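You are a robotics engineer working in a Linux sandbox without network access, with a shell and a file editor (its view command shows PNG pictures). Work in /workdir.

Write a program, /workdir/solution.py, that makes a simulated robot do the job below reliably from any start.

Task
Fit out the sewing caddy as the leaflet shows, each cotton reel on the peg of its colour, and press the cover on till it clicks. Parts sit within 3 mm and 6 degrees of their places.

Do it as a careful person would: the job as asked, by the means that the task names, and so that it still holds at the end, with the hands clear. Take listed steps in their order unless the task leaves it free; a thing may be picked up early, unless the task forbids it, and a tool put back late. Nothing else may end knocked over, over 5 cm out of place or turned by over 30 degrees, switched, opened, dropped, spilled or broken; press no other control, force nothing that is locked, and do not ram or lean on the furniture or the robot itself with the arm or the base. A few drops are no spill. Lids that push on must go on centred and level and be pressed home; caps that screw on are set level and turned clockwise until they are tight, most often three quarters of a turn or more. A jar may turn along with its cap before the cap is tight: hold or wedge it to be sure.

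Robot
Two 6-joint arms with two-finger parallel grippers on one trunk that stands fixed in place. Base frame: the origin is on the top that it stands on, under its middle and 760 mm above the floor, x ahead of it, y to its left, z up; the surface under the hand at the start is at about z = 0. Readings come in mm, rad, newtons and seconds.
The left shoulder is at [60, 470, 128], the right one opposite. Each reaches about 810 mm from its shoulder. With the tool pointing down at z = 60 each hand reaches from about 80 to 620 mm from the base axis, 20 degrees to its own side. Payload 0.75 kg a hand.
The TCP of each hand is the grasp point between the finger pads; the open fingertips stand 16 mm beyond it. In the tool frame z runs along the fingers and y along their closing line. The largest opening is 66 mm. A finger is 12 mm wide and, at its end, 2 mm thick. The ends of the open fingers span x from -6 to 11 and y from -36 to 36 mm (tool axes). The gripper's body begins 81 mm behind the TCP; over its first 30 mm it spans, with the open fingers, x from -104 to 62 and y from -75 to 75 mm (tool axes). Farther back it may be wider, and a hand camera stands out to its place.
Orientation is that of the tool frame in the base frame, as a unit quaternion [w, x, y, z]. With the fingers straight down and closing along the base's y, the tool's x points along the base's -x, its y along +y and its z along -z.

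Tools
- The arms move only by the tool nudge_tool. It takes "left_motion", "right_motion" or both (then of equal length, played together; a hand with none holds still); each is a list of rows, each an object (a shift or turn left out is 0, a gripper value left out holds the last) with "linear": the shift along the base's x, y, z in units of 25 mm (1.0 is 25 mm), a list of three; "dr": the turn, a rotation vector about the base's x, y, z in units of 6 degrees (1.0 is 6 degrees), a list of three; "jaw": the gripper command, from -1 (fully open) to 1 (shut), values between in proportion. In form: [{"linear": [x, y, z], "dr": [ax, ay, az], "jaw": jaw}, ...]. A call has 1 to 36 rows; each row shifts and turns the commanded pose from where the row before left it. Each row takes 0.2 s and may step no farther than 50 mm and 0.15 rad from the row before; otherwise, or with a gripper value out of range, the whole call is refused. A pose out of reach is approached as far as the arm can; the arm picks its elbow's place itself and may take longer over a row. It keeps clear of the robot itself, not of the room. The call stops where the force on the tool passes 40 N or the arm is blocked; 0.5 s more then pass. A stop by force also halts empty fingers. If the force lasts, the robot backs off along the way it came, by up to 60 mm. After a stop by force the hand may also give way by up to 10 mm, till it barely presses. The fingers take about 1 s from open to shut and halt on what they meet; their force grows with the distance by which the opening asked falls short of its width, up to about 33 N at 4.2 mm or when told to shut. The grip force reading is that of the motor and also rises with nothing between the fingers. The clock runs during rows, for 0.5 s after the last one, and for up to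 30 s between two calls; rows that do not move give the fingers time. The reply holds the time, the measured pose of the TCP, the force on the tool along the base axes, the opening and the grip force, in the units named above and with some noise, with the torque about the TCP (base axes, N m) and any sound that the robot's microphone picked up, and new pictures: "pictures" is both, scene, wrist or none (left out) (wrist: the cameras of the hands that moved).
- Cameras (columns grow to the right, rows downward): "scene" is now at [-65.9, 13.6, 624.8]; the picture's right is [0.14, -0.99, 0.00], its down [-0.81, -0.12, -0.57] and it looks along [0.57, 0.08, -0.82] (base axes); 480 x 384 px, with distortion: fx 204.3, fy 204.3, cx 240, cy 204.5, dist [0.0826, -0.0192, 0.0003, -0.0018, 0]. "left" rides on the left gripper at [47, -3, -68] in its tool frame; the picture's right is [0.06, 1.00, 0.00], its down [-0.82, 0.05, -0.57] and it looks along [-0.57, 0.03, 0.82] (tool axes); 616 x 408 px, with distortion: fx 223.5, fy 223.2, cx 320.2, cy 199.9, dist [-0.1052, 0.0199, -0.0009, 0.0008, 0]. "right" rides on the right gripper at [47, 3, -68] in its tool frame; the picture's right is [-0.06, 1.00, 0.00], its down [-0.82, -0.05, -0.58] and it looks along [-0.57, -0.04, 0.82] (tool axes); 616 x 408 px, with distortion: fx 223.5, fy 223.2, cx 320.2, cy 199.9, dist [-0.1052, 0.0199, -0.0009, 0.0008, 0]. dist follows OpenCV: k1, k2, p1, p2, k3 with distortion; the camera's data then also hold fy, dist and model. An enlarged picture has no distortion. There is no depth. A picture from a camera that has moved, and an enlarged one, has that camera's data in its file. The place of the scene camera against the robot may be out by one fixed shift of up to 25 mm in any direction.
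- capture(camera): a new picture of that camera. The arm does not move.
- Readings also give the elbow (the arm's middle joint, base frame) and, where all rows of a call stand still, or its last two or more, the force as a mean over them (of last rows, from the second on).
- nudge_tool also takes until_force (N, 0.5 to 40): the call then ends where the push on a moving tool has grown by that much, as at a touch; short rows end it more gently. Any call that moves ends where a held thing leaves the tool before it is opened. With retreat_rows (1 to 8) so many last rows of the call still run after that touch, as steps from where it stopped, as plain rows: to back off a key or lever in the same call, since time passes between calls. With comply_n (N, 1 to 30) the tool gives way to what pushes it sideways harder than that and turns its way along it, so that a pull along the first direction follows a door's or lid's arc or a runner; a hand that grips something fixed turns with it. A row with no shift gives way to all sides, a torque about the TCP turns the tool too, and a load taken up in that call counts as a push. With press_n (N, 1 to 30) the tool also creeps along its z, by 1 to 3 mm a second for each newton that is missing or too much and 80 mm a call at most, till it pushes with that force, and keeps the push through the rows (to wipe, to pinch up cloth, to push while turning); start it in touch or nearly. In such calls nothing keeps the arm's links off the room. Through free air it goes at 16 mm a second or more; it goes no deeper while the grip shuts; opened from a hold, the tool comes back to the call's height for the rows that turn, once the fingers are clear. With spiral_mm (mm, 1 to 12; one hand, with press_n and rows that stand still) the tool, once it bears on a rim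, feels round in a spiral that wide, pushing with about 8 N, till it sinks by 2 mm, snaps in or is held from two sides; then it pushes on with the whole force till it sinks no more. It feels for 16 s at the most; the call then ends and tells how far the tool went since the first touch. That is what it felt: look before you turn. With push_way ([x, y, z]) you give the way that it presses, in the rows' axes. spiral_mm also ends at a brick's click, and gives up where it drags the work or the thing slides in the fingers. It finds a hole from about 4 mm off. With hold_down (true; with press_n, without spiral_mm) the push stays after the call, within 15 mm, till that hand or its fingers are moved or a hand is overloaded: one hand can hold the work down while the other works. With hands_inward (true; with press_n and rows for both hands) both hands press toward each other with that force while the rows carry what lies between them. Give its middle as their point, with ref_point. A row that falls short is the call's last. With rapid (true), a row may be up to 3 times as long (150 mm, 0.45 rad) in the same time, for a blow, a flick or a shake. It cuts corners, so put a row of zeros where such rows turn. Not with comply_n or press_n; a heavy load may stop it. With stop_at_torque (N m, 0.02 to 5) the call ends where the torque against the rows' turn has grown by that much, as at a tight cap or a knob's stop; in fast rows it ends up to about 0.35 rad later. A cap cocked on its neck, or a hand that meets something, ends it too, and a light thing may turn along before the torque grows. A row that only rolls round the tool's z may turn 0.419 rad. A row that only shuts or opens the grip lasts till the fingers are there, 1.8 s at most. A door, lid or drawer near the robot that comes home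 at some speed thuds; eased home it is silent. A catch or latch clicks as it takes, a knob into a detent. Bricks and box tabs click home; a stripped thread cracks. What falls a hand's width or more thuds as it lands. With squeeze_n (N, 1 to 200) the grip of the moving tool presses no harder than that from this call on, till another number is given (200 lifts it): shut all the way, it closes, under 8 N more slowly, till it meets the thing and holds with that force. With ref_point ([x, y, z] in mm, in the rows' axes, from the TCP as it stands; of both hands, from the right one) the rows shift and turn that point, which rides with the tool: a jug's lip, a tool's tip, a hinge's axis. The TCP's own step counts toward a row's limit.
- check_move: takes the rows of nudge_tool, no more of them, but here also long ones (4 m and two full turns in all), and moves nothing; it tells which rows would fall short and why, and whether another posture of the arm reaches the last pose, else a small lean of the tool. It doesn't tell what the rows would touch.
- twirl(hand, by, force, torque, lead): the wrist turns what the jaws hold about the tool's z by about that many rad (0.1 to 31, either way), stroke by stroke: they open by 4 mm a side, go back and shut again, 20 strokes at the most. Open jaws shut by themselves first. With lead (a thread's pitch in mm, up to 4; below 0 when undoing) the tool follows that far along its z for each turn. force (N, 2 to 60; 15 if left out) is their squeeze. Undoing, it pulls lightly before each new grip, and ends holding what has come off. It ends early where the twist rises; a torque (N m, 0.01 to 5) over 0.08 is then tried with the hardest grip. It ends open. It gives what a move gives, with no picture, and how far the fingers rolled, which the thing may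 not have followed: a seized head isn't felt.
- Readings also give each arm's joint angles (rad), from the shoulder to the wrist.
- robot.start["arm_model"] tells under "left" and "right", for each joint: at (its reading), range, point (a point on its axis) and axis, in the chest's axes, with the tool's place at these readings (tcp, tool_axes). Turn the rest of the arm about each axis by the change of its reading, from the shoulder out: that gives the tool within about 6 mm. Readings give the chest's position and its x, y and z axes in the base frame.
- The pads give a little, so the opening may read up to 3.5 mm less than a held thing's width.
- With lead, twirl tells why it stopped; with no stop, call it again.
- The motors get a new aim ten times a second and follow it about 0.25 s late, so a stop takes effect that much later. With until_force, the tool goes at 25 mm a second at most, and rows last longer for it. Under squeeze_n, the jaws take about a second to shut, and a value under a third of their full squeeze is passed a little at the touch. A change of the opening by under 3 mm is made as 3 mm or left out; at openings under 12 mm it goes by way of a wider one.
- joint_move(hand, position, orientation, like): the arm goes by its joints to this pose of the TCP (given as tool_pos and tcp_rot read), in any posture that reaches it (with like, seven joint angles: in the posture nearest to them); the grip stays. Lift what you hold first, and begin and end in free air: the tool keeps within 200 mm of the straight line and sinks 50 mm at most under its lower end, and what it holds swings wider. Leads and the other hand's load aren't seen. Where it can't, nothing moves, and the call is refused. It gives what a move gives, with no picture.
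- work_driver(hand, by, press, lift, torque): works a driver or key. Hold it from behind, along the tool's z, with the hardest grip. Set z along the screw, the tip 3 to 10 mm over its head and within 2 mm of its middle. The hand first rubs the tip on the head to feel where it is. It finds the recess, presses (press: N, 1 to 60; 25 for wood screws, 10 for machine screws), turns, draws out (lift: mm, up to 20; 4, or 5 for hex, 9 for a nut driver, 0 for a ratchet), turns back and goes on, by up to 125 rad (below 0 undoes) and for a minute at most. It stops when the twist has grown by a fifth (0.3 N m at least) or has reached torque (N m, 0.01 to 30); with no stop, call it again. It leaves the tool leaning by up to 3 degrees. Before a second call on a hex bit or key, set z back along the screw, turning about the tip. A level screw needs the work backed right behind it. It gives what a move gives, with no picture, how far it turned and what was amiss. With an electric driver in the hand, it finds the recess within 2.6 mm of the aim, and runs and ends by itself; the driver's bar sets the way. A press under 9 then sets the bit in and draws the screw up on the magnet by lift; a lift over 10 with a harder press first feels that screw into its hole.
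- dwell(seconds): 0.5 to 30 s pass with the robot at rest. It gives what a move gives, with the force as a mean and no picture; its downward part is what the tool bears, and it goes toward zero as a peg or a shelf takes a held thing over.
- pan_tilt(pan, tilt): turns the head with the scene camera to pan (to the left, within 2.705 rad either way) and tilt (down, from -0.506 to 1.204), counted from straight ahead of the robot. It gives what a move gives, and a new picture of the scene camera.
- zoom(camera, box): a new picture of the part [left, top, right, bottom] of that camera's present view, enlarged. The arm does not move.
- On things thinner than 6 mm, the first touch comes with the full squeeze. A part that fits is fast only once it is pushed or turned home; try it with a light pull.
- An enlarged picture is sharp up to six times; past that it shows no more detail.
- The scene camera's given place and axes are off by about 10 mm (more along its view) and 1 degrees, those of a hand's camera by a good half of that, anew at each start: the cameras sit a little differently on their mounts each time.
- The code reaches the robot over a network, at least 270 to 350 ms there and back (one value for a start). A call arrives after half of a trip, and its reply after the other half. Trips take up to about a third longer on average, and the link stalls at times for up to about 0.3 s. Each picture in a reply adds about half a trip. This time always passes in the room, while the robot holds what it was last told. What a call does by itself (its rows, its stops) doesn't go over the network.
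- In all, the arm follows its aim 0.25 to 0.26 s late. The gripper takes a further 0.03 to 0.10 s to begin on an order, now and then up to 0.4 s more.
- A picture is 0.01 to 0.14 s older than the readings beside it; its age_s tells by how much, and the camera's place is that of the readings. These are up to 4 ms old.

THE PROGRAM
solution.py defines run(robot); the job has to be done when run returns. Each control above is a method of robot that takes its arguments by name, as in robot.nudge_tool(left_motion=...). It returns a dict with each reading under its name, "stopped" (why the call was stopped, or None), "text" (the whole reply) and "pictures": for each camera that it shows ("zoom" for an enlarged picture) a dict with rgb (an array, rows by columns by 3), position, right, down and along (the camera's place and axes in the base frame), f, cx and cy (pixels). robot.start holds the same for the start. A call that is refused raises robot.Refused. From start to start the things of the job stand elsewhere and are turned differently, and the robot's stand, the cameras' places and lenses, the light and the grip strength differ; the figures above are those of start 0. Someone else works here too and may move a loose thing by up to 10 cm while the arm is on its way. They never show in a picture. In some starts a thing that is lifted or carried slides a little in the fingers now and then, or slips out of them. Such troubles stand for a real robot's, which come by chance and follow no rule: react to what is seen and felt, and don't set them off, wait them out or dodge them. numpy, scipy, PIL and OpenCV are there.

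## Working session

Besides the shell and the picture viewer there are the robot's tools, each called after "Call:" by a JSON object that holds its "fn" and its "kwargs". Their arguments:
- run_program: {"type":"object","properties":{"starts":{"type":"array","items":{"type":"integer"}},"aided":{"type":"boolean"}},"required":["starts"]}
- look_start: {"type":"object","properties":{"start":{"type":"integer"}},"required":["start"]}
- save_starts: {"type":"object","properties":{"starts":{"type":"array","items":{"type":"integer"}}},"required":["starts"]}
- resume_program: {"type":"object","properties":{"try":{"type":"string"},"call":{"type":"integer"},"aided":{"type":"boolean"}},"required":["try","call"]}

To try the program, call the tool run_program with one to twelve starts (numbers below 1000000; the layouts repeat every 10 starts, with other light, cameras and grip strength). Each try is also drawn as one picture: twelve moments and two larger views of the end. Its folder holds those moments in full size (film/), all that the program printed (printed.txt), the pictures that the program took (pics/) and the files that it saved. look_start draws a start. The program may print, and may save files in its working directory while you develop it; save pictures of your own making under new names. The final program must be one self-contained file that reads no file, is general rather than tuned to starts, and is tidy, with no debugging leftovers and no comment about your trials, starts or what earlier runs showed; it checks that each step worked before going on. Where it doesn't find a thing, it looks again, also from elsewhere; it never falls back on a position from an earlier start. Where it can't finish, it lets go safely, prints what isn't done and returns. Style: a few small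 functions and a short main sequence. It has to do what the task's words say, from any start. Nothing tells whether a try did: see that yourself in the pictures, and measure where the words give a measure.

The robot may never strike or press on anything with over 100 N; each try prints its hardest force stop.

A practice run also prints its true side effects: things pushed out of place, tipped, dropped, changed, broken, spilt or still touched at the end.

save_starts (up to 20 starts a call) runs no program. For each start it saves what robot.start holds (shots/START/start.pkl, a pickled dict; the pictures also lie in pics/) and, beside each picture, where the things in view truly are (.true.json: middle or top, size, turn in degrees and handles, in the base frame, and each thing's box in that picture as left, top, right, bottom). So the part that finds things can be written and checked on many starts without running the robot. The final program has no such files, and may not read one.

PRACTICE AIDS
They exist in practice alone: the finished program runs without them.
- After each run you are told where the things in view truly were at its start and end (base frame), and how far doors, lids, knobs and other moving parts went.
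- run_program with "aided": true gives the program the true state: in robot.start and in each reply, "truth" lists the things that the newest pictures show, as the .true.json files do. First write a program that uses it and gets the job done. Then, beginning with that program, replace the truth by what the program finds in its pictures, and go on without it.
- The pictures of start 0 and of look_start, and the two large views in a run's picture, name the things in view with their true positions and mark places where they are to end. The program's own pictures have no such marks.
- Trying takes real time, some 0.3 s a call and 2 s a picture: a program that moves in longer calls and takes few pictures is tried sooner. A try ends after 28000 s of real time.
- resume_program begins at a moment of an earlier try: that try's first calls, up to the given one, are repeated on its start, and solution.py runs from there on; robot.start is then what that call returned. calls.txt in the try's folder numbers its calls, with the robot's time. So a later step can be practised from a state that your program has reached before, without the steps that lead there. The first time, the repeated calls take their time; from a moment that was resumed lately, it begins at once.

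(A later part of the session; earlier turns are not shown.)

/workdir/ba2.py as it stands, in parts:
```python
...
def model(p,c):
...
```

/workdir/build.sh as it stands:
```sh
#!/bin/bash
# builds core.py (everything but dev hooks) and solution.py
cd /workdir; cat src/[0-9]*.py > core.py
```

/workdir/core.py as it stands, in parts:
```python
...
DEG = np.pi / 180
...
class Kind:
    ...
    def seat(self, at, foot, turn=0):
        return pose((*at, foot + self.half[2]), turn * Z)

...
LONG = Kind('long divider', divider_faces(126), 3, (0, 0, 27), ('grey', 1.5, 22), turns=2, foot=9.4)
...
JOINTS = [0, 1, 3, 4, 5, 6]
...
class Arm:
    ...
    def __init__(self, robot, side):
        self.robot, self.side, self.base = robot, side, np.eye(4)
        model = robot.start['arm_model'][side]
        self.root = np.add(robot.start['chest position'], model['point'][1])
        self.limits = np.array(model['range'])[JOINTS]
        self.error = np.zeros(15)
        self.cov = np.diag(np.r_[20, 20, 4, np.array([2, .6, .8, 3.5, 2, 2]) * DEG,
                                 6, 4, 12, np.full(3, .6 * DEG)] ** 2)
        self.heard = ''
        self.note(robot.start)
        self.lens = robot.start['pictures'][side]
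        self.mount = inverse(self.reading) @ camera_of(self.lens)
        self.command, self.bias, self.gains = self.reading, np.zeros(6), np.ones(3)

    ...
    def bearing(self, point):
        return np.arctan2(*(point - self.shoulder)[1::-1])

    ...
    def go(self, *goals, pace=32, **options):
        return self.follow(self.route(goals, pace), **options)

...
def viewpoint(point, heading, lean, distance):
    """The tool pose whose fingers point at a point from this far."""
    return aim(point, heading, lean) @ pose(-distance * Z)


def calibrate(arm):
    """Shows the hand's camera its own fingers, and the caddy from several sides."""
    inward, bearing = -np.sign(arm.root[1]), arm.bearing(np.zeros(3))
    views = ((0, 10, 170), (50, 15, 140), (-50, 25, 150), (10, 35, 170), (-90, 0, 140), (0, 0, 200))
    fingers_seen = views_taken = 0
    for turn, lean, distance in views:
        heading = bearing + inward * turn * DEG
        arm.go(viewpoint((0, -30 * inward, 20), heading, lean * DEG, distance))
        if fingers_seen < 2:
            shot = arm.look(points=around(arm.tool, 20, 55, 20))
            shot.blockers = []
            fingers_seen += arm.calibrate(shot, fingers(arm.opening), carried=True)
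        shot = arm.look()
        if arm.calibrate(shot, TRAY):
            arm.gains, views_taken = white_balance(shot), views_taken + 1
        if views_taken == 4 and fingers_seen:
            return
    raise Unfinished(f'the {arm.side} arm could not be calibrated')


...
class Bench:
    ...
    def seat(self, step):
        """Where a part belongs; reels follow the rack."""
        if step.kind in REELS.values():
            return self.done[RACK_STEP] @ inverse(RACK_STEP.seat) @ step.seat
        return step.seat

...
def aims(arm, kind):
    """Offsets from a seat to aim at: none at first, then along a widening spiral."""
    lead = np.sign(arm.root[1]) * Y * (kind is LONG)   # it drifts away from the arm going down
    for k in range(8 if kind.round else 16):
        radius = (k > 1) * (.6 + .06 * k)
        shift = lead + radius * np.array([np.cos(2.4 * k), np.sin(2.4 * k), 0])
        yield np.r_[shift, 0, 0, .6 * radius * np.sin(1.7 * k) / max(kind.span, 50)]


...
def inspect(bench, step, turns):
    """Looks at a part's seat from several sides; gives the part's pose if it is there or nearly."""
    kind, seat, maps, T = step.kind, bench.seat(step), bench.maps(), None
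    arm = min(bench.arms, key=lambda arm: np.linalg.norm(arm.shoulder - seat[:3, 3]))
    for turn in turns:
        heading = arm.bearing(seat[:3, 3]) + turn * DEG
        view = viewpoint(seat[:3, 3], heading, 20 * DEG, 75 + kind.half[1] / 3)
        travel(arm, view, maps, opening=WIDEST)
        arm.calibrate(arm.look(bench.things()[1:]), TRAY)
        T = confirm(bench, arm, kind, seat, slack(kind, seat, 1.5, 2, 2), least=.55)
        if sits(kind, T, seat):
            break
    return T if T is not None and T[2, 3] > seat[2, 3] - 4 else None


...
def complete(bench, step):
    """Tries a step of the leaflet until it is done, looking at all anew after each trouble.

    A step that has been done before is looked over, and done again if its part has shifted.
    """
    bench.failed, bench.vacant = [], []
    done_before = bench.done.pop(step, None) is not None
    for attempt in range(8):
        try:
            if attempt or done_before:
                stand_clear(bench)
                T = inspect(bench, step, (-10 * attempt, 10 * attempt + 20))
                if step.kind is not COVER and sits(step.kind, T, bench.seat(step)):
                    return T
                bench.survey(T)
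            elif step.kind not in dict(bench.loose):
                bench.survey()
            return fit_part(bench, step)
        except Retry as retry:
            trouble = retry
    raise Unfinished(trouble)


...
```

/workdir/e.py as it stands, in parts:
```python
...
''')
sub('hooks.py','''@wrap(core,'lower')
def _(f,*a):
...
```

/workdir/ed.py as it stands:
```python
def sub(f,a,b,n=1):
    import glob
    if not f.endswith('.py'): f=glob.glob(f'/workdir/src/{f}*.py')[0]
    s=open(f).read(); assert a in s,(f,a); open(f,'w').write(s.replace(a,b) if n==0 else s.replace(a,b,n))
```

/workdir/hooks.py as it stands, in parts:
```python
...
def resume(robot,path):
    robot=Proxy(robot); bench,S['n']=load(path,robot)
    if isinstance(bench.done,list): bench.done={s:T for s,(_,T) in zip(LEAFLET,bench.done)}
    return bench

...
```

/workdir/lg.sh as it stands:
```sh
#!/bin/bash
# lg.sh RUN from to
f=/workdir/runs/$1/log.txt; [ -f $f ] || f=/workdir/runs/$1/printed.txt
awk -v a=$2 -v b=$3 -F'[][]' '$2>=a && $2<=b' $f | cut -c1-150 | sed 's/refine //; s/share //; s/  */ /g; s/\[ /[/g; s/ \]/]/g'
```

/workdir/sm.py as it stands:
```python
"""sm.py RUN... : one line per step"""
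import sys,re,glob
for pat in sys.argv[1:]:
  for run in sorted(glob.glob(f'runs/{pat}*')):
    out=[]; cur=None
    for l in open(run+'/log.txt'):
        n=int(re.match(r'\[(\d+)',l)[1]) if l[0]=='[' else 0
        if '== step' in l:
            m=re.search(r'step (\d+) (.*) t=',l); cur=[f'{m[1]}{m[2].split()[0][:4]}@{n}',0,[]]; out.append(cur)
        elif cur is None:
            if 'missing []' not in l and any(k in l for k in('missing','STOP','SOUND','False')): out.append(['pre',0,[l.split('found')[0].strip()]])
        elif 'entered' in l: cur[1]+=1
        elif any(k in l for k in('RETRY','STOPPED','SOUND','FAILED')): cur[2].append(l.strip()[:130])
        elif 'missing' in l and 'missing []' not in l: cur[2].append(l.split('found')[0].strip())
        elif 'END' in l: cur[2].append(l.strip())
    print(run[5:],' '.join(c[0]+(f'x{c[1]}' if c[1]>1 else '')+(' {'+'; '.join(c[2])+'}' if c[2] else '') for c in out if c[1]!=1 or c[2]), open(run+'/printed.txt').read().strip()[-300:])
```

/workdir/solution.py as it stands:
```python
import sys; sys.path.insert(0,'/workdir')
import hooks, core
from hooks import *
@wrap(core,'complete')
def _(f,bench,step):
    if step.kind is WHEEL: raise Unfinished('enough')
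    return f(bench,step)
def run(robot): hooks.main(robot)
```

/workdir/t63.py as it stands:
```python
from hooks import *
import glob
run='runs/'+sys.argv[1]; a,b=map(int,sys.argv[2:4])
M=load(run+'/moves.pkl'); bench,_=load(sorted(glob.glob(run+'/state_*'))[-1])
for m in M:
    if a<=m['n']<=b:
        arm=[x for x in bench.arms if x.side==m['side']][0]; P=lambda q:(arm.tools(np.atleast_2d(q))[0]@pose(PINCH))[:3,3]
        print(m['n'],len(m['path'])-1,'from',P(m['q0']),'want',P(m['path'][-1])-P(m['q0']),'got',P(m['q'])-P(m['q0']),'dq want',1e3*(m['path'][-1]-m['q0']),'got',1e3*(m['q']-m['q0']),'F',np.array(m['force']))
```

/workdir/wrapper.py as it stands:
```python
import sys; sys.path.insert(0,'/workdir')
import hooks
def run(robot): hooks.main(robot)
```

```bash
cd /workdir; export OMP_NUM_THREADS=1 OPENBLAS_NUM_THREADS=1; python sm.py 039 | cut -c1-260; python t55.py 039 | sed -n 8,16p; grep -h "confirm<inspect" runs/039*/log.txt | cut -c1-150; grep -h "short.*confirm<fit_part" runs/039*/log.txt | awk -F'at ' '{print $2}' | cut -c1-22 | tr '\n' ' '
```

```text
039_start53 1red@84 {[90] RETRY the red reel is not where it was} 5blue@231 {[237] RETRY the hand does not get round the blue reel} 9long@385 {[432] END t=690} Stopped: enough. Not fitted: needle wheel, pin cushion, tape measure, chalk pencil, needle case, thi
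039_start56 9long@301 {[347] END t=592} Stopped: enough. Not fitted: needle wheel, pin cushion, tape measure, chalk pencil, needle case, thimble, bobbin, bobbin, bobbin, cover
039_start58 9long@313 {[359] END t=606} Stopped: enough. Not fitted: needle wheel, pin cushion, tape measure, chalk pencil, needle case, thimble, bobbin, bobbin, bobbin, cover
039_start67 9long@339 {[389] END t=655} Stopped: enough. Not fitted: needle wheel, pin cushion, tape measure, chalk pencil, needle case, thimble, bobbin, bobbin, bobbin, cover
039_start68 9long@313 {[367] END t=596} Stopped: enough. Not fitted: needle wheel, pin cushion, tape measure, chalk pencil, needle case, thimble, bobbin, bobbin, bobbin, cover
039_start72 9long@310 {[357] END t=556} Stopped: enough. Not fitted: needle wheel, pin cushion, tape measure, chalk pencil, needle case, thimble, bobbin, bobbin, bobbin, cover
(7, 'l') short div n 2 tries 1.00 max 1 seated [-0.8 -0.8  0.2] +- [0. 0.] | entered ok [2.5 1. ] bad 
(7, 'r') short div n 4 tries 1.00 max 1 seated [-0.2  0.1  0.9] +- [0.6 0.3] | entered ok [ 2.8 -0.9] bad 
(8, 'l') short div n 5 tries 1.00 max 1 seated [-0.5 -0.3  0.1] +- [0.5 0.3] | entered ok [2.2 0.6] bad 
(8, 'r') short div n 1 tries 1.00 max 1 seated [-0.1  0.7  0.3] +- [0. 0.] | entered ok [ 2.  -0.5] bad 
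(9, 'l') long divi n 6 tries 1.00 max 1 seated [-0.4  0.   0.4] +- [0.5 0.7] | entered ok [-1.5  0.5] bad 
[97]   refine red reel [-2.3  5.  -2.9  1.   1.4  0. ] share 0.13 n 32 at [ 61.2 105.   38.2] axis [ 1.  -0.9] agree 0.19 confirm<inspect
[100]   refine red reel [-1.  -0.5  0.9 -0.7  4.3 -0. ] share 0.11 n 29 at [62.5 99.5 42. ] axis [4.  0.7] agree 0.15 confirm<inspect
[244]   refine blue reel [-1.3  0.2 -1.5 -1.1  2.6  0. ] share 0.14 n 33 at [ 63.4 -60.2  39.6] axis [2.6 1.1] agree 0.18 confirm<inspect
[247]   refine blue reel [ 0.4 -0.4  4.3  1.8  5.3  0. ] share 0.12 n 31 at [ 65.1 -60.9  45.3] axis [ 5.2 -1.8] agree 0.19 confirm<inspect
[421]   refine short divider [-0.3 -0.3  0.3 -0.5  0.8 -0.6] share 0.70 n 95 at [-30.3  42.2  30.8] axis [0.8 0.5] agree 0.32 confirm<inspect
[428]   refine short divider [-0.3  0.1  0.3  0.7  0.9  0.6] share 0.77 n 106 at [-30.3 -42.4  30.8] axis [ 0.9 -0.7] agree 0.53 confirm<inspect
[336]   refine short divider [ 0.1  1.3  0.8 -0.8 -0.4  0.3] share 0.71 n 97 at [-29.9  43.8  31.3] axis [-0.4  0.8] agree 0.33 confirm<inspect
[343]   refine short divider [-0.2 -1.7  1.3  1.2 -0.3 -0.1] share 0.76 n 104 at [-30.2 -44.2  31.8] axis [-0.3 -1.2] agree 0.66 confirm<inspect
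[348]   refine short divider [ 0.4  0.3 -0.4 -0.5 -1.3  0.8] share 0.73 n 100 at [-29.6  42.8  30.1] axis [-1.4  0.5] agree 0.32 confirm<inspect
[355]   refine short divider [-0.  -0.4  0.5  0.5 -1.2 -1. ] share 0.74 n 100 at [-30.  -42.9  31. ] axis [-1.2 -0.5] agree 0.67 confirm<inspect
[378]   refine short divider [ 0.   0.3 -0.3 -0.4  0.4 -0.4] share 0.74 n 101 at [-30.   42.8  30.2] axis [0.4 0.4] agree 0.31 confirm<inspect
[385]   refine short divider [ 0.1  0.2 -0.7  0.4  0.1  0.2] share 0.80 n 109 at [-29.9 -42.3  29.8] axis [ 0.1 -0.4] agree 0.68 confirm<inspect
[356]   refine short divider [ 1.  -0.2  0.  -0.6 -1.1  0.5] share 0.68 n 93 at [-29.   42.3  30.5] axis [-1.1  0.6] agree 0.32 confirm<inspect
[363]   refine short divider [ 0.2 -0.6 -0.1  0.5 -0.2 -0.4] share 0.76 n 104 at [-29.8 -43.1  30.4] axis [-0.2 -0.5] agree 0.68 confirm<inspect
[346]   refine short divider [-0.6  0.3  1.  -0.7 -0.1 -0.2] share 0.69 n 94 at [-30.6  42.8  31.5] axis [-0.1  0.7] agree 0.22 confirm<inspect
[353]   refine short divider [-0.7 -0.1  0.5 -0.5  0.7 -0.6] share 0.78 n 106 at [-30.7 -42.6  31. ] axis [0.7 0.5] agree 0.54 confirm<inspect
[-30.2  41.7  30.1] ax [-30.  -42.1  30. ] ax [-30.3  43.   30.5] ax [-30.4 -42.8  30.4] ax [-30.5  42.9  30. ] ax [-30.1 -42.4  30.2] ax [-29.2  42.8  29.4] ax [-30.4 -42.5  30.1] ax [-29.5  41.9  30.6] ax [-30.5 -42.7  30.6] ax [-31.   41.9  30.4] ax [-31.3 -43.1  31.7] ax 
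```

```bash
cd /workdir; export OMP_NUM_THREADS=1 OPENBLAS_NUM_THREADS=1; ./lg.sh 039_start53 231 240; ./lg.sh 039_start53 275 290; python t63.py 039_start53 231 239; grep -E "^ *23[5-8] " runs/039_start53/calls.txt | cut -c1-300
```

```text
[231] green reel [0.8 -1.6 -0.8 0.2 -0. 0.] 0.77 n 187 at [65.3 -21.3 40.3] axis [-0. -0.1] agree 0.95 confirm<fit_part
[231] == step 5 blue reel t=358
[231] plan l1.2 105/35>-105/35 at [-67.5 407.5 18.1] tilt 0
[233] blue reel [0.2 -0.1 -0.2 -0.4 -0.1 -0.] 0.90 n 235 at [-71.6 406.4 18.] axis [-0.1 0.4] agree 0.93 sight<approach
[234] plan l0.8 105/35>-105/35 at [-71.6 406.4 18.] tilt 0
[236] blue reel [0.2 -0.4 0.6 -0.1 -0. -0.] 0.84 n 207 at [-71.4 406. 18.6] axis [-0.1 0.5] agree 0.94 confirm<pick
[237] RETRY the hand does not get round the blue reel
[278] survey missing [] found [('cover', 68, -258, 50, 0), ('long divider', 199, 0, 27, 0), ('short divider', 230, 75, 27, 0), ('short divider', 230
[278] == step 5 blue reel t=399
[278] plan l1.2 -150/35>-105/35 at [-67.6 407.6 18.1] tilt 0
[280] blue reel [0.4 0.3 0.2 0. -0.5 -0.] 0.96 n 248 at [-71.8 403.9 18.2] axis [-0.6 -0.] agree 0.84 sight<approach
[281] plan l0.8 -150/34>-105/35 at [-71.8 403.9 18.2] tilt 1
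[283] blue reel [0.5 0.5 0.8 -0. -0. 0.] 0.85 n 220 at [-71.3 404.3 19.1] axis [-0.7 -0.] agree 0.83 confirm<pick
[286] settled in 2 [0.5 0.1 -0.3] yaw -0.2 
[287] grip 0.0 -> 24.0 F25 moved [0. 0. 0.]
232 28 from [ 66.9 -24.7  81.5] want [-122.3  391.5    3.2] got [-122.7  391.6    3.8] dq want [-217.9 -648.6 1030.8 -254.8  451.6 2750.8] got [-216.5 -653.2 1032.4 -255.   451.8 2748.2] F [-0.7  1.1  0.9]
235 4 from [-56.3 366.7  85.2] want [-13.9  39.9 -35.8] got [-15.9  41.3 -26.9] dq want [ -75.5  -32.1  185.8  -40.  -167.5  -12.9] got [ -73.8  -61.5  178.5  -36.7 -127.9  -29.4] F [-0.2 -0.1  2.1]
237 3 from [-73.  408.2  58.5] want [  3.   -1.9 -33.5] got [ 0.7  0.1 -0.3] dq want [  -4.1  110.5   34.4  -12.4 -143.    49.4] got [-3.4  2.6 -1.3 -0.7 -1.7 -1.8] F [-1.2 -0.2  2.4]
238 3 from [-72.3 408.2  58.1] want [ 0. -0. 35.] got [-0.9  2.  67.6] dq want [  0.  -87.9 -61.    4.6 142.2 -44.5] got [  -1.5 -150.2 -125.9    0.2  272.7  -88.7] F [-0.3 -0.4  1. ]
235 370.3 s nudge_tool
236 370.7 s zoom
237 372.0 s nudge_tool
238 374.1 s nudge_tool
```

```bash
cd /workdir; export OMP_NUM_THREADS=1 OPENBLAS_NUM_THREADS=1; python - <<'E'
from ed import sub
sub('70',"heading = arm.bearing(seat[:3, 3]) + turn * DEG","heading = arm.bearing(seat[:3, 3]) + arm.outward * turn * DEG")
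sub('70',"lead = np.sign(arm.root[1]) * Y * (kind is LONG)","lead = arm.outward * Y * (kind is LONG)")
sub('40',"""        self.limits = np.array(model['range'])[JOINTS]
""","""        self.outward, self.limits = np.sign(self.root[1]), np.array(model['range'])[JOINTS]
""")
sub('50',"""    inward, bearing = -np.sign(arm.root[1]), arm.bearing(np.zeros(3))
""","")
sub('50',"""        heading = bearing + inward * turn * DEG
        arm.go(viewpoint((0, -30 * inward, 20), heading, lean * DEG, distance))
""","""        heading = arm.bearing(np.zeros(3)) - arm.outward * turn * DEG
        arm.go(viewpoint((0, 30 * arm.outward, 20), heading, lean * DEG, distance))
""")
sub('90',"T = inspect(bench, step, (-10 * attempt, 10 * attempt + 20))","T = inspect(bench, step, (-10 * attempt, 60 - 5 * attempt, 20))")
sub('hooks.py',"    if isinstance(bench.done,list)","    for a in bench.arms: a.outward=np.sign(a.root[1])\n    if isinstance(bench.done,list)")
E
./build.sh; awk 'length>100' core.py; grep -n "def calibrate(arm" -A20 core.py; cp wrapper.py solution.py; rm -rf src_040; cp -r src src_040; cp core.py keep/core_040.py
```

```text
1108:def calibrate(arm):
1109-    """Shows the hand's camera its own fingers, and the caddy from several sides."""
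1110-    views = ((0, 10, 170), (50, 15, 140), (-50, 25, 150), (10, 35, 170), (-90, 0, 140), (0, 0, 200))
1111-    fingers_seen = views_taken = 0
1112-    for turn, lean, distance in views:
1113-        heading = arm.bearing(np.zeros(3)) - arm.outward * turn * DEG
1114-        arm.go(viewpoint((0, 30 * arm.outward, 20), heading, lean * DEG, distance))
1115-        if fingers_seen < 2:
1116-            shot = arm.look(points=around(arm.tool, 20, 55, 20))
1117-            shot.blockers = []
1118-            fingers_seen += arm.calibrate(shot, fingers(arm.opening), carried=True)
1119-        shot = arm.look()
1120-        if arm.calibrate(shot, TRAY):
1121-            arm.gains, views_taken = white_balance(shot), views_taken + 1
1122-        if views_taken == 4 and fingers_seen:
1123-            return
1124-    raise Unfinished(f'the {arm.side} arm could not be calibrated')
1125-
1126-
1127-def get_ready(robot, arms):
1128-    """Parks the arms, finds the caddy and takes it as the frame; gives the head's view."""
```

Call:
{"fn": "run_program", "kwargs": {"starts": [76,77,78,79,80,81,82,83,84,85,86,87]}}

```text
start 76: the program ran to its end; ended at 1165 s after 670 calls; force stops 0; side effects: none; picture: runs/040_start76/film.png
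truly, at the start (base frame, mm): reel rack middle [458.0, 15.0, 35.0], turned -90.0 degrees; red cotton reel middle [442.0, 192.0, 29.0], turned -90.0 degrees; orange cotton reel middle [510.0, 192.0, 29.0], turned -90.0 degrees; yellow cotton reel middle [375.0, 192.0, 29.0], turned -90.0 degrees; green cotton reel middle [473.0, 361.0, 12.0], turned 0.0 degrees; blue cotton reel middle [237.0, 426.0, 20.0], turned 80.0 degrees; purple cotton reel middle [476.0, 263.0, 29.0], turned 82.0 degrees; long divider middle [510.0, 15.0, 27.0], turned -90.0 degrees; short divider middle [540.0, 90.0, 27.0], turned -90.0 degrees; short divider middle [540.0, -60.0, 27.0], turned -90.0 degrees; needle wheel middle [400.0, 420.0, 9.0], turned -55.0 degrees; tape measure middle [245.0, 192.0, 18.0], turned -90.0 degrees; pin cushion middle [375.0, 252.0, 25.0], turned -90.0 degrees; brass thimble middle [245.0, 252.0, 20.0], turned -90.0 degrees; white bobbin middle [81.0, 207.0, 6.0], turned 64.0 degrees; white bobbin middle [304.0, 239.0, 15.0], turned 119.0 degrees
truly, at the end (base frame, mm): reel rack middle [372.0, 15.0, 31.0], turned -90.0 degrees; red cotton reel middle [377.0, 115.0, 41.0], turned -135.0 degrees; orange cotton reel middle [376.0, 75.0, 41.0], turned -167.0 degrees; yellow cotton reel middle [376.0, 36.0, 41.0], turned -92.0 degrees; green cotton reel middle [376.0, -5.0, 41.0], turned -147.0 degrees; blue cotton reel middle [375.0, -45.0, 41.0], turned 110.0 degrees; purple cotton reel middle [375.0, -85.0, 41.0], turned 99.0 degrees; long divider middle [342.0, 15.0, 31.0], turned -90.0 degrees; short divider middle [282.0, -28.0, 31.0], turned 0.0 degrees; short divider middle [283.0, 58.0, 31.0], turned -180.0 degrees; needle wheel middle [263.0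, 100.0, 28.0], turned -115.0 degrees; tape measure middle [263.0, -70.0, 28.0], turned -14.0 degrees; pin cushion middle [263.0, 15.0, 35.0], turned -179.0 degrees; brass thimble middle [315.0, 100.0, 30.0], turned -104.0 degrees; white bobbin middle [314.0, -70.0, 25.0], turned 67.0 degrees; white bobbin middle [315.0, -70.0, 48.0], turned 104.0 degrees

start 77: the program ran to its end; ended at 1116 s after 646 calls; force stops 0; side effects: none; picture: runs/040_start77/film.png
truly, at the start (base frame, mm): reel rack middle [458.0, 15.0, 35.0], turned -90.0 degrees; red cotton reel middle [442.0, 192.0, 29.0], turned -90.0 degrees; orange cotton reel middle [508.0, 174.0, 29.0], turned -41.0 degrees; yellow cotton reel middle [375.0, 192.0, 29.0], turned -90.0 degrees; green cotton reel middle [586.0, 302.0, 12.0], turned -90.0 degrees; blue cotton reel middle [406.0, 388.0, 20.0], turned 49.0 degrees; purple cotton reel middle [457.0, 273.0, 29.0], turned 123.0 degrees; long divider middle [510.0, 15.0, 27.0], turned -90.0 degrees; short divider middle [540.0, 90.0, 27.0], turned -90.0 degrees; short divider middle [540.0, -60.0, 27.0], turned -90.0 degrees; needle wheel middle [158.0, 182.0, 9.0], turned 3.0 degrees; tape measure middle [245.0, 192.0, 18.0], turned -90.0 degrees; pin cushion middle [375.0, 252.0, 25.0], turned -90.0 degrees; brass thimble middle [245.0, 252.0, 20.0], turned -90.0 degrees; white bobbin middle [231.0, 347.0, 11.0], turned 51.0 degrees; white bobbin middle [310.0, 252.0, 15.0], turned -90.0 degrees
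truly, at the end (base frame, mm): reel rack middle [371.0, 15.0, 31.0], turned -90.0 degrees; red cotton reel middle [376.0, 114.0, 41.0], turned -135.0 degrees; orange cotton reel middle [376.0, 74.0, 41.0], turned -70.0 degrees; yellow cotton reel middle [376.0, 34.0, 41.0], turned -75.0 degrees; green cotton reel middle [376.0, -6.0, 41.0], turned 33.0 degrees; blue cotton reel middle [376.0, -46.0, 41.0], turned -25.0 degrees; purple cotton reel middle [376.0, -86.0, 41.0], turned 123.0 degrees; long divider middle [342.0, 14.0, 31.0], turned -90.0 degrees; short divider middle [282.0, -28.0, 31.0], turned 0.0 degrees; short divider middle [282.0, 58.0, 31.0], turned 180.0 degrees; needle wheel middle [263.0, 99.0, 28.0], turned -58.0 degrees; tape measure middle [262.0, -71.0, 28.0], turned -5.0 degrees; pin cushion middle [262.0, 14.0, 35.0], turned -179.0 degrees; brass thimble middle [315.0, 99.0, 30.0], turned -100.0 degrees; white bobbin middle [314.0, -71.0, 48.0], turned -123.0 degrees; white bobbin middle [314.0, -70.0, 37.0], turned -75.0 degrees

start 78: the program ran to its end; ended at 953 s after 611 calls; force stops 0; side effects: none; picture: runs/040_start78/film.png
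truly, at the start (base frame, mm): reel rack middle [458.0, 15.0, 35.0], turned -90.0 degrees; red cotton reel middle [442.0, 192.0, 29.0], turned -90.0 degrees; orange cotton reel middle [574.0, 199.0, 20.0], turned 134.0 degrees; yellow cotton reel middle [375.0, 192.0, 29.0], turned -90.0 degrees; green cotton reel middle [460.0, 300.0, 29.0], turned -17.0 degrees; blue cotton reel middle [69.0, 219.0, 20.0], turned 10.0 degrees; purple cotton reel middle [458.0, 241.0, 29.0], turned -38.0 degrees; long divider middle [510.0, 15.0, 27.0], turned -90.0 degrees; short divider middle [540.0, 90.0, 27.0], turned -90.0 degrees; short divider middle [540.0, -60.0, 27.0], turned -90.0 degrees; needle wheel middle [265.0, 328.0, 18.0], turned 3.0 degrees; tape measure middle [245.0, 192.0, 18.0], turned -90.0 degrees; pin cushion middle [380.0, 268.0, 25.0], turned -58.0 degrees; brass thimble middle [195.0, 186.0, 11.0], turned 154.0 degrees; white bobbin middle [408.0, 386.0, 6.0], turned -168.0 degrees; white bobbin middle [260.0, 240.0, 15.0], turned -79.0 degrees
truly, at the end (base frame, mm): reel rack middle [372.0, 16.0, 31.0], turned -90.0 degrees; red cotton reel middle [376.0, 115.0, 41.0], turned -136.0 degrees; orange cotton reel middle [376.0, 76.0, 41.0], turned 89.0 degrees; yellow cotton reel middle [376.0, 36.0, 41.0], turned -75.0 degrees; green cotton reel middle [376.0, -5.0, 41.0], turned -3.0 degrees; blue cotton reel middle [377.0, -44.0, 41.0], turned 10.0 degrees; purple cotton reel middle [376.0, -84.0, 41.0], turned -54.0 degrees; long divider middle [342.0, 15.0, 31.0], turned -90.0 degrees; short divider middle [282.0, 58.0, 31.0], turned 0.0 degrees; short divider middle [282.0, -27.0, 31.0], turned 180.0 degrees; needle wheel middle [262.0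, 100.0, 28.0], turned -57.0 degrees; tape measure middle [262.0, -70.0, 28.0], turned -15.0 degrees; pin cushion middle [262.0, 15.0, 35.0], turned -149.0 degrees; brass thimble middle [314.0, 101.0, 30.0], turned 93.0 degrees; white bobbin middle [314.0, -69.0, 25.0], turned 177.0 degrees; white bobbin middle [314.0, -70.0, 48.0], turned -79.0 degrees

start 79: the program ran to its end; ended at 997 s after 617 calls; force stops 0; side effects: none; picture: runs/040_start79/film.png
truly, at the start (base frame, mm): reel rack middle [458.0, 15.0, 35.0], turned -90.0 degrees; red cotton reel middle [442.0, 192.0, 29.0], turned -90.0 degrees; orange cotton reel middle [510.0, 192.0, 29.0], turned -90.0 degrees; yellow cotton reel middle [375.0, 192.0, 29.0], turned -90.0 degrees; green cotton reel middle [487.0, 325.0, 29.0], turned 169.0 degrees; blue cotton reel middle [347.0, 413.0, 20.0], turned -15.0 degrees; purple cotton reel middle [430.0, 239.0, 29.0], turned -174.0 degrees; long divider middle [510.0, 15.0, 27.0], turned -90.0 degrees; short divider middle [540.0, 90.0, 27.0], turned -90.0 degrees; short divider middle [540.0, -60.0, 27.0], turned -90.0 degrees; needle wheel middle [244.0, 345.0, 16.0], turned 32.0 degrees; tape measure middle [194.0, 196.0, 14.0], turned -170.0 degrees; pin cushion middle [375.0, 252.0, 25.0], turned -90.0 degrees; brass thimble middle [245.0, 252.0, 20.0], turned -90.0 degrees; white bobbin middle [311.0, 349.0, 10.0], turned 84.0 degrees; white bobbin middle [296.0, 227.0, 15.0], turned -168.0 degrees
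truly, at the end (base frame, mm): reel rack middle [371.0, 16.0, 31.0], turned -90.0 degrees; red cotton reel middle [376.0, 115.0, 41.0], turned -104.0 degrees; orange cotton reel middle [376.0, 75.0, 41.0], turned -106.0 degrees; yellow cotton reel middle [376.0, 35.0, 41.0], turned -90.0 degrees; green cotton reel middle [375.0, -4.0, 41.0], turned 170.0 degrees; blue cotton reel middle [375.0, -44.0, 41.0], turned -14.0 degrees; purple cotton reel middle [374.0, -85.0, 41.0], turned -175.0 degrees; long divider middle [342.0, 16.0, 31.0], turned -90.0 degrees; short divider middle [282.0, 57.0, 31.0], turned 0.0 degrees; short divider middle [281.0, -27.0, 31.0], turned 180.0 degrees; needle wheel middle [262.0, 100.0, 28.0], turned -103.0 degrees; tape measure middle [262.0, -70.0, 28.0], turned -66.0 degrees; pin cushion middle [262.0, 14.0, 35.0], turned -180.0 degrees; brass thimble middle [314.0, 99.0, 30.0], turned -93.0 degrees; white bobbin middle [313.0, -69.0, 48.0], turned -32.0 degrees; white bobbin middle [313.0, -69.0, 37.0], turned 161.0 degrees

start 80: the program ran to its end; ended at 1040 s after 650 calls; force stops 0; side effects: none; picture: runs/040_start80/film.png
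truly, at the start (base frame, mm): reel rack middle [458.0, 15.0, 35.0], turned -90.0 degrees; red cotton reel middle [442.0, 192.0, 29.0], turned -90.0 degrees; orange cotton reel middle [507.0, 223.0, 29.0], turned 43.0 degrees; yellow cotton reel middle [375.0, 192.0, 29.0], turned -90.0 degrees; green cotton reel middle [481.0, 375.0, 12.0], turned -177.0 degrees; blue cotton reel middle [103.0, 253.0, 20.0], turned 7.0 degrees; purple cotton reel middle [442.0, 252.0, 29.0], turned -90.0 degrees; long divider middle [510.0, 15.0, 27.0], turned -90.0 degrees; short divider middle [540.0, 90.0, 27.0], turned -90.0 degrees; short divider middle [540.0, -60.0, 27.0], turned -90.0 degrees; needle wheel middle [391.0, 382.0, 9.0], turned -170.0 degrees; tape measure middle [245.0, 192.0, 18.0], turned -90.0 degrees; pin cushion middle [366.0, 247.0, 25.0], turned 162.0 degrees; brass thimble middle [245.0, 252.0, 20.0], turned -90.0 degrees; white bobbin middle [235.0, 411.0, 6.0], turned -21.0 degrees; white bobbin middle [306.0, 228.0, 15.0], turned 15.0 degrees
truly, at the end (base frame, mm): reel rack middle [372.0, 14.0, 31.0], turned -91.0 degrees; red cotton reel middle [377.0, 113.0, 41.0], turned -136.0 degrees; orange cotton reel middle [377.0, 73.0, 41.0], turned 27.0 degrees; yellow cotton reel middle [376.0, 34.0, 41.0], turned -107.0 degrees; green cotton reel middle [376.0, -6.0, 41.0], turned 174.0 degrees; blue cotton reel middle [376.0, -46.0, 41.0], turned 4.0 degrees; purple cotton reel middle [375.0, -87.0, 41.0], turned -90.0 degrees; long divider middle [342.0, 16.0, 31.0], turned -90.0 degrees; short divider middle [282.0, -28.0, 31.0], turned 0.0 degrees; short divider middle [282.0, 58.0, 31.0], turned 180.0 degrees; needle wheel middle [263.0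, 99.0, 28.0], turned 131.0 degrees; tape measure middle [263.0, -71.0, 28.0], turned -15.0 degrees; pin cushion middle [262.0, 14.0, 35.0], turned 72.0 degrees; brass thimble middle [315.0, 99.0, 30.0], turned -99.0 degrees; white bobbin middle [314.0, -70.0, 25.0], turned 71.0 degrees; white bobbin middle [314.0, -70.0, 48.0], turned 14.0 degrees

start 81: the program ran to its end; ended at 1042 s after 656 calls; force stops 0; side effects: none; picture: runs/040_start81/film.png
truly, at the start (base frame, mm): reel rack middle [408.0, 15.0, 35.0], turned -90.0 degrees; red cotton reel middle [392.0, 192.0, 29.0], turned -90.0 degrees; orange cotton reel middle [482.0, 212.0, 29.0], turned 153.0 degrees; yellow cotton reel middle [325.0, 192.0, 29.0], turned -90.0 degrees; green cotton reel middle [401.0, 330.0, 29.0], turned -116.0 degrees; blue cotton reel middle [325.0, 410.0, 20.0], turned 87.0 degrees; purple cotton reel middle [388.0, 267.0, 29.0], turned 32.0 degrees; long divider middle [460.0, 15.0, 27.0], turned -90.0 degrees; short divider middle [490.0, 90.0, 27.0], turned -90.0 degrees; short divider middle [490.0, -60.0, 27.0], turned -90.0 degrees; needle wheel middle [216.0, 337.0, 18.0], turned -78.0 degrees; tape measure middle [195.0, 192.0, 18.0], turned -90.0 degrees; pin cushion middle [325.0, 252.0, 25.0], turned -90.0 degrees; brass thimble middle [197.0, 266.0, 20.0], turned 128.0 degrees; white bobbin middle [110.0, 221.0, 6.0], turned -19.0 degrees; white bobbin middle [238.0, 242.0, 15.0], turned 40.0 degrees
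truly, at the end (base frame, mm): reel rack middle [322.0, 15.0, 31.0], turned -90.0 degrees; red cotton reel middle [326.0, 115.0, 41.0], turned -136.0 degrees; orange cotton reel middle [326.0, 75.0, 41.0], turned 139.0 degrees; yellow cotton reel middle [326.0, 35.0, 41.0], turned -107.0 degrees; green cotton reel middle [326.0, -4.0, 41.0], turned -117.0 degrees; blue cotton reel middle [326.0, -45.0, 41.0], turned 88.0 degrees; purple cotton reel middle [326.0, -85.0, 41.0], turned 32.0 degrees; long divider middle [292.0, 14.0, 31.0], turned -90.0 degrees; short divider middle [231.0, 57.0, 31.0], turned 0.0 degrees; short divider middle [232.0, -27.0, 31.0], turned -180.0 degrees; needle wheel middle [212.0, 99.0, 28.0], turned -139.0 degrees; tape measure middle [212.0, -71.0, 28.0], turned -89.0 degrees; pin cushion middle [212.0, 14.0, 35.0], turned -180.0 degrees; brass thimble middle [264.0, 100.0, 30.0], turned 124.0 degrees; white bobbin middle [264.0, -70.0, 25.0], turned 26.0 degrees; white bobbin middle [264.0, -69.0, 48.0], turned 48.0 degrees

start 82: the program ran to its end; ended at 1126 s after 700 calls; force stops 0; side effects: none; picture: runs/040_start82/film.png
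truly, at the start (base frame, mm): reel rack middle [408.0, 65.0, 35.0], turned -90.0 degrees; red cotton reel middle [392.0, 242.0, 29.0], turned -90.0 degrees; orange cotton reel middle [491.0, 266.0, 29.0], turned 14.0 degrees; yellow cotton reel middle [325.0, 242.0, 29.0], turned -90.0 degrees; green cotton reel middle [416.0, 419.0, 12.0], turned -176.0 degrees; blue cotton reel middle [348.0, 365.0, 29.0], turned 33.0 degrees; purple cotton reel middle [377.0, 319.0, 29.0], turned 66.0 degrees; long divider middle [460.0, 65.0, 27.0], turned -90.0 degrees; short divider middle [490.0, 140.0, 27.0], turned -90.0 degrees; short divider middle [490.0, -10.0, 27.0], turned -90.0 degrees; needle wheel middle [58.0, 222.0, 9.0], turned 55.0 degrees; tape measure middle [195.0, 242.0, 18.0], turned -90.0 degrees; pin cushion middle [325.0, 302.0, 25.0], turned -90.0 degrees; brass thimble middle [195.0, 302.0, 20.0], turned -90.0 degrees; white bobbin middle [206.0, 455.0, 6.0], turned -126.0 degrees; white bobbin middle [256.0, 293.0, 15.0], turned -80.0 degrees
truly, at the end (base frame, mm): reel rack middle [322.0, 63.0, 31.0], turned -90.0 degrees; red cotton reel middle [326.0, 163.0, 41.0], turned -135.0 degrees; orange cotton reel middle [325.0, 123.0, 41.0], turned -2.0 degrees; yellow cotton reel middle [326.0, 83.0, 41.0], turned -105.0 degrees; green cotton reel middle [325.0, 43.0, 41.0], turned 49.0 degrees; blue cotton reel middle [326.0, 3.0, 41.0], turned -14.0 degrees; purple cotton reel middle [325.0, -37.0, 41.0], turned 51.0 degrees; long divider middle [292.0, 63.0, 31.0], turned -90.0 degrees; short divider middle [231.0, 107.0, 31.0], turned 0.0 degrees; short divider middle [231.0, 21.0, 31.0], turned 180.0 degrees; needle wheel middle [212.0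, 148.0, 28.0], turned 84.0 degrees; tape measure middle [212.0, -22.0, 28.0], turned 180.0 degrees; pin cushion middle [212.0, 63.0, 35.0], turned -153.0 degrees; brass thimble middle [264.0, 148.0, 30.0], turned -101.0 degrees; white bobbin middle [264.0, -22.0, 37.0], turned -71.0 degrees; white bobbin middle [264.0, -21.0, 48.0], turned -109.0 degrees

start 83: the program ran to its end; ended at 1158 s after 734 calls; force stops 0; side effects: none; picture: runs/040_start83/film.png
truly, at the start (base frame, mm): reel rack middle [408.0, 15.0, 35.0], turned -90.0 degrees; red cotton reel middle [392.0, 192.0, 29.0], turned -90.0 degrees; orange cotton reel middle [539.0, 234.0, 12.0], turned 97.0 degrees; yellow cotton reel middle [325.0, 192.0, 29.0], turned -90.0 degrees; green cotton reel middle [421.0, 318.0, 29.0], turned 86.0 degrees; blue cotton reel middle [193.0, 421.0, 20.0], turned 156.0 degrees; purple cotton reel middle [392.0, 252.0, 29.0], turned -90.0 degrees; long divider middle [460.0, 15.0, 27.0], turned -90.0 degrees; short divider middle [490.0, 90.0, 27.0], turned -90.0 degrees; short divider middle [490.0, -60.0, 27.0], turned -90.0 degrees; needle wheel middle [77.0, 181.0, 9.0], turned -176.0 degrees; tape measure middle [195.0, 192.0, 18.0], turned -90.0 degrees; pin cushion middle [325.0, 252.0, 25.0], turned -90.0 degrees; brass thimble middle [226.0, 241.0, 20.0], turned 109.0 degrees; white bobbin middle [333.0, 428.0, 6.0], turned 124.0 degrees; white bobbin middle [152.0, 249.0, 10.0], turned 84.0 degrees
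truly, at the end (base frame, mm): reel rack middle [322.0, 15.0, 31.0], turned -90.0 degrees; red cotton reel middle [326.0, 114.0, 41.0], turned -150.0 degrees; orange cotton reel middle [327.0, 75.0, 41.0], turned -7.0 degrees; yellow cotton reel middle [326.0, 34.0, 41.0], turned -105.0 degrees; green cotton reel middle [326.0, -6.0, 41.0], turned 70.0 degrees; blue cotton reel middle [326.0, -46.0, 41.0], turned -99.0 degrees; purple cotton reel middle [325.0, -85.0, 41.0], turned -137.0 degrees; long divider middle [292.0, 14.0, 31.0], turned -90.0 degrees; short divider middle [232.0, 57.0, 31.0], turned 0.0 degrees; short divider middle [232.0, -27.0, 31.0], turned -180.0 degrees; needle wheel middle [212.0, 99.0, 28.0], turned 123.0 degrees; tape measure middle [212.0, -71.0, 28.0], turned -91.0 degrees; pin cushion middle [212.0, 14.0, 35.0], turned 180.0 degrees; brass thimble middle [265.0, 99.0, 30.0], turned 110.0 degrees; white bobbin middle [263.0, -70.0, 37.0], turned 47.0 degrees; white bobbin middle [264.0, -71.0, 48.0], turned 178.0 degrees

start 84: the program ran to its end; ended at 1070 s after 632 calls; force stops 0; side effects: none; picture: runs/040_start84/film.png
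truly, at the start (base frame, mm): reel rack middle [458.0, 15.0, 35.0], turned -90.0 degrees; red cotton reel middle [442.0, 192.0, 29.0], turned -90.0 degrees; orange cotton reel middle [540.0, 187.0, 29.0], turned 139.0 degrees; yellow cotton reel middle [375.0, 192.0, 29.0], turned -90.0 degrees; green cotton reel middle [482.0, 369.0, 12.0], turned 4.0 degrees; blue cotton reel middle [119.0, 167.0, 20.0], turned -22.0 degrees; purple cotton reel middle [442.0, 252.0, 29.0], turned -90.0 degrees; long divider middle [510.0, 15.0, 27.0], turned -90.0 degrees; short divider middle [540.0, 90.0, 27.0], turned -90.0 degrees; short divider middle [540.0, -60.0, 27.0], turned -90.0 degrees; needle wheel middle [219.0, 442.0, 9.0], turned -12.0 degrees; tape measure middle [217.0, 201.0, 18.0], turned -175.0 degrees; pin cushion middle [375.0, 252.0, 25.0], turned -90.0 degrees; brass thimble middle [310.0, 229.0, 20.0], turned 70.0 degrees; white bobbin middle [245.0, 356.0, 6.0], turned 141.0 degrees; white bobbin middle [304.0, 263.0, 15.0], turned 1.0 degrees
truly, at the end (base frame, mm): reel rack middle [371.0, 16.0, 31.0], turned -90.0 degrees; red cotton reel middle [375.0, 116.0, 41.0], turned -136.0 degrees; orange cotton reel middle [375.0, 76.0, 41.0], turned 109.0 degrees; yellow cotton reel middle [375.0, 36.0, 41.0], turned -75.0 degrees; green cotton reel middle [375.0, -4.0, 41.0], turned -114.0 degrees; blue cotton reel middle [374.0, -43.0, 41.0], turned -22.0 degrees; purple cotton reel middle [374.0, -84.0, 41.0], turned -90.0 degrees; long divider middle [342.0, 16.0, 31.0], turned -90.0 degrees; short divider middle [281.0, -27.0, 31.0], turned 0.0 degrees; short divider middle [281.0, 58.0, 31.0], turned 180.0 degrees; needle wheel middle [261.0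, 100.0, 28.0], turned -73.0 degrees; tape measure middle [262.0, -70.0, 28.0], turned -176.0 degrees; pin cushion middle [261.0, 14.0, 35.0], turned -90.0 degrees; brass thimble middle [314.0, 100.0, 30.0], turned 54.0 degrees; white bobbin middle [314.0, -70.0, 25.0], turned -159.0 degrees; white bobbin middle [313.0, -70.0, 48.0], turned 3.0 degrees

start 85: the program ran to its end; ended at 992 s after 626 calls; force stops 0; side effects: none; picture: runs/040_start85/film.png
truly, at the start (base frame, mm): reel rack middle [458.0, 15.0, 35.0], turned -90.0 degrees; red cotton reel middle [442.0, 192.0, 29.0], turned -90.0 degrees; orange cotton reel middle [529.0, 211.0, 29.0], turned 4.0 degrees; yellow cotton reel middle [576.0, 211.0, 20.0], turned 91.0 degrees; green cotton reel middle [415.0, 295.0, 29.0], turned -76.0 degrees; blue cotton reel middle [286.0, 390.0, 20.0], turned -55.0 degrees; purple cotton reel middle [442.0, 252.0, 29.0], turned -90.0 degrees; long divider middle [510.0, 15.0, 27.0], turned -90.0 degrees; short divider middle [540.0, 90.0, 27.0], turned -90.0 degrees; short divider middle [540.0, -60.0, 27.0], turned -90.0 degrees; needle wheel middle [386.0, 396.0, 9.0], turned -160.0 degrees; tape measure middle [245.0, 192.0, 18.0], turned -90.0 degrees; pin cushion middle [332.0, 250.0, 25.0], turned -126.0 degrees; brass thimble middle [226.0, 268.0, 20.0], turned -90.0 degrees; white bobbin middle [211.0, 423.0, 6.0], turned -105.0 degrees; white bobbin middle [196.0, 199.0, 6.0], turned 124.0 degrees
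truly, at the end (base frame, mm): reel rack middle [371.0, 14.0, 31.0], turned -90.0 degrees; red cotton reel middle [376.0, 114.0, 41.0], turned -135.0 degrees; orange cotton reel middle [376.0, 74.0, 41.0], turned -26.0 degrees; yellow cotton reel middle [376.0, 34.0, 41.0], turned 17.0 degrees; green cotton reel middle [376.0, -6.0, 41.0], turned -74.0 degrees; blue cotton reel middle [376.0, -46.0, 41.0], turned -56.0 degrees; purple cotton reel middle [375.0, -86.0, 41.0], turned -90.0 degrees; long divider middle [342.0, 15.0, 31.0], turned -90.0 degrees; short divider middle [283.0, 58.0, 31.0], turned 0.0 degrees; short divider middle [281.0, -27.0, 31.0], turned 180.0 degrees; needle wheel middle [263.0, 99.0, 28.0], turned 140.0 degrees; tape measure middle [262.0, -71.0, 28.0], turned -15.0 degrees; pin cushion middle [262.0, 14.0, 35.0], turned 144.0 degrees; brass thimble middle [314.0, 99.0, 30.0], turned -104.0 degrees; white bobbin middle [314.0, -71.0, 37.0], turned 89.0 degrees; white bobbin middle [314.0, -70.0, 25.0], turned 110.0 degrees

start 86: the program ran to its end; ended at 1027 s after 627 calls; force stops 0; side effects: none; picture: runs/040_start86/film.png
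truly, at the start (base frame, mm): reel rack middle [458.0, 15.0, 35.0], turned -90.0 degrees; red cotton reel middle [442.0, 192.0, 29.0], turned -90.0 degrees; orange cotton reel middle [510.0, 192.0, 29.0], turned -90.0 degrees; yellow cotton reel middle [375.0, 192.0, 29.0], turned -90.0 degrees; green cotton reel middle [473.0, 361.0, 12.0], turned 0.0 degrees; blue cotton reel middle [237.0, 426.0, 20.0], turned 80.0 degrees; purple cotton reel middle [476.0, 263.0, 29.0], turned 82.0 degrees; long divider middle [510.0, 15.0, 27.0], turned -90.0 degrees; short divider middle [540.0, 90.0, 27.0], turned -90.0 degrees; short divider middle [540.0, -60.0, 27.0], turned -90.0 degrees; needle wheel middle [400.0, 420.0, 9.0], turned -55.0 degrees; tape measure middle [245.0, 192.0, 18.0], turned -90.0 degrees; pin cushion middle [375.0, 252.0, 25.0], turned -90.0 degrees; brass thimble middle [245.0, 252.0, 20.0], turned -90.0 degrees; white bobbin middle [81.0, 207.0, 6.0], turned 64.0 degrees; white bobbin middle [304.0, 239.0, 15.0], turned 119.0 degrees
truly, at the end (base frame, mm): reel rack middle [372.0, 15.0, 31.0], turned -90.0 degrees; red cotton reel middle [377.0, 114.0, 41.0], turned -146.0 degrees; orange cotton reel middle [376.0, 74.0, 41.0], turned -104.0 degrees; yellow cotton reel middle [376.0, 35.0, 41.0], turned -106.0 degrees; green cotton reel middle [376.0, -5.0, 41.0], turned -146.0 degrees; blue cotton reel middle [376.0, -45.0, 41.0], turned 110.0 degrees; purple cotton reel middle [376.0, -85.0, 41.0], turned 97.0 degrees; long divider middle [342.0, 15.0, 31.0], turned -90.0 degrees; short divider middle [282.0, 57.0, 31.0], turned 0.0 degrees; short divider middle [282.0, -27.0, 31.0], turned 180.0 degrees; needle wheel middle [262.0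, 100.0, 28.0], turned -117.0 degrees; tape measure middle [262.0, -71.0, 28.0], turned -14.0 degrees; pin cushion middle [262.0, 15.0, 35.0], turned -180.0 degrees; brass thimble middle [315.0, 99.0, 30.0], turned -104.0 degrees; white bobbin middle [314.0, -70.0, 25.0], turned 80.0 degrees; white bobbin middle [314.0, -70.0, 48.0], turned 104.0 degrees

start 87: the program ran to its end; ended at 1221 s after 718 calls; force stops 0; side effects: none; picture: runs/040_start87/film.png
truly, at the start (base frame, mm): reel rack middle [458.0, 15.0, 35.0], turned -90.0 degrees; red cotton reel middle [442.0, 192.0, 29.0], turned -90.0 degrees; orange cotton reel middle [508.0, 174.0, 29.0], turned -41.0 degrees; yellow cotton reel middle [375.0, 192.0, 29.0], turned -90.0 degrees; green cotton reel middle [586.0, 302.0, 12.0], turned -90.0 degrees; blue cotton reel middle [406.0, 388.0, 20.0], turned 49.0 degrees; purple cotton reel middle [457.0, 273.0, 29.0], turned 123.0 degrees; long divider middle [510.0, 15.0, 27.0], turned -90.0 degrees; short divider middle [540.0, 90.0, 27.0], turned -90.0 degrees; short divider middle [540.0, -60.0, 27.0], turned -90.0 degrees; needle wheel middle [158.0, 182.0, 9.0], turned 3.0 degrees; tape measure middle [245.0, 192.0, 18.0], turned -90.0 degrees; pin cushion middle [375.0, 252.0, 25.0], turned -90.0 degrees; brass thimble middle [245.0, 252.0, 20.0], turned -90.0 degrees; white bobbin middle [231.0, 347.0, 11.0], turned 51.0 degrees; white bobbin middle [310.0, 252.0, 15.0], turned -90.0 degrees
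truly, at the end (base frame, mm): reel rack middle [371.0, 14.0, 31.0], turned -90.0 degrees; red cotton reel middle [376.0, 113.0, 41.0], turned -136.0 degrees; orange cotton reel middle [376.0, 74.0, 41.0], turned -70.0 degrees; yellow cotton reel middle [376.0, 34.0, 41.0], turned -74.0 degrees; green cotton reel middle [375.0, -6.0, 41.0], turned -4.0 degrees; blue cotton reel middle [376.0, -46.0, 41.0], turned -10.0 degrees; purple cotton reel middle [376.0, -87.0, 41.0], turned 108.0 degrees; long divider middle [342.0, 14.0, 31.0], turned -90.0 degrees; short divider middle [282.0, 57.0, 31.0], turned 0.0 degrees; short divider middle [282.0, -28.0, 31.0], turned 180.0 degrees; needle wheel middle [262.0, 99.0, 28.0], turned -58.0 degrees; tape measure middle [262.0, -70.0, 28.0], turned -15.0 degrees; pin cushion middle [262.0, 14.0, 35.0], turned 180.0 degrees; brass thimble middle [315.0, 99.0, 30.0], turned -103.0 degrees; white bobbin middle [314.0, -71.0, 48.0], turned -144.0 degrees; white bobbin middle [314.0, -71.0, 37.0], turned -123.0 degrees
```

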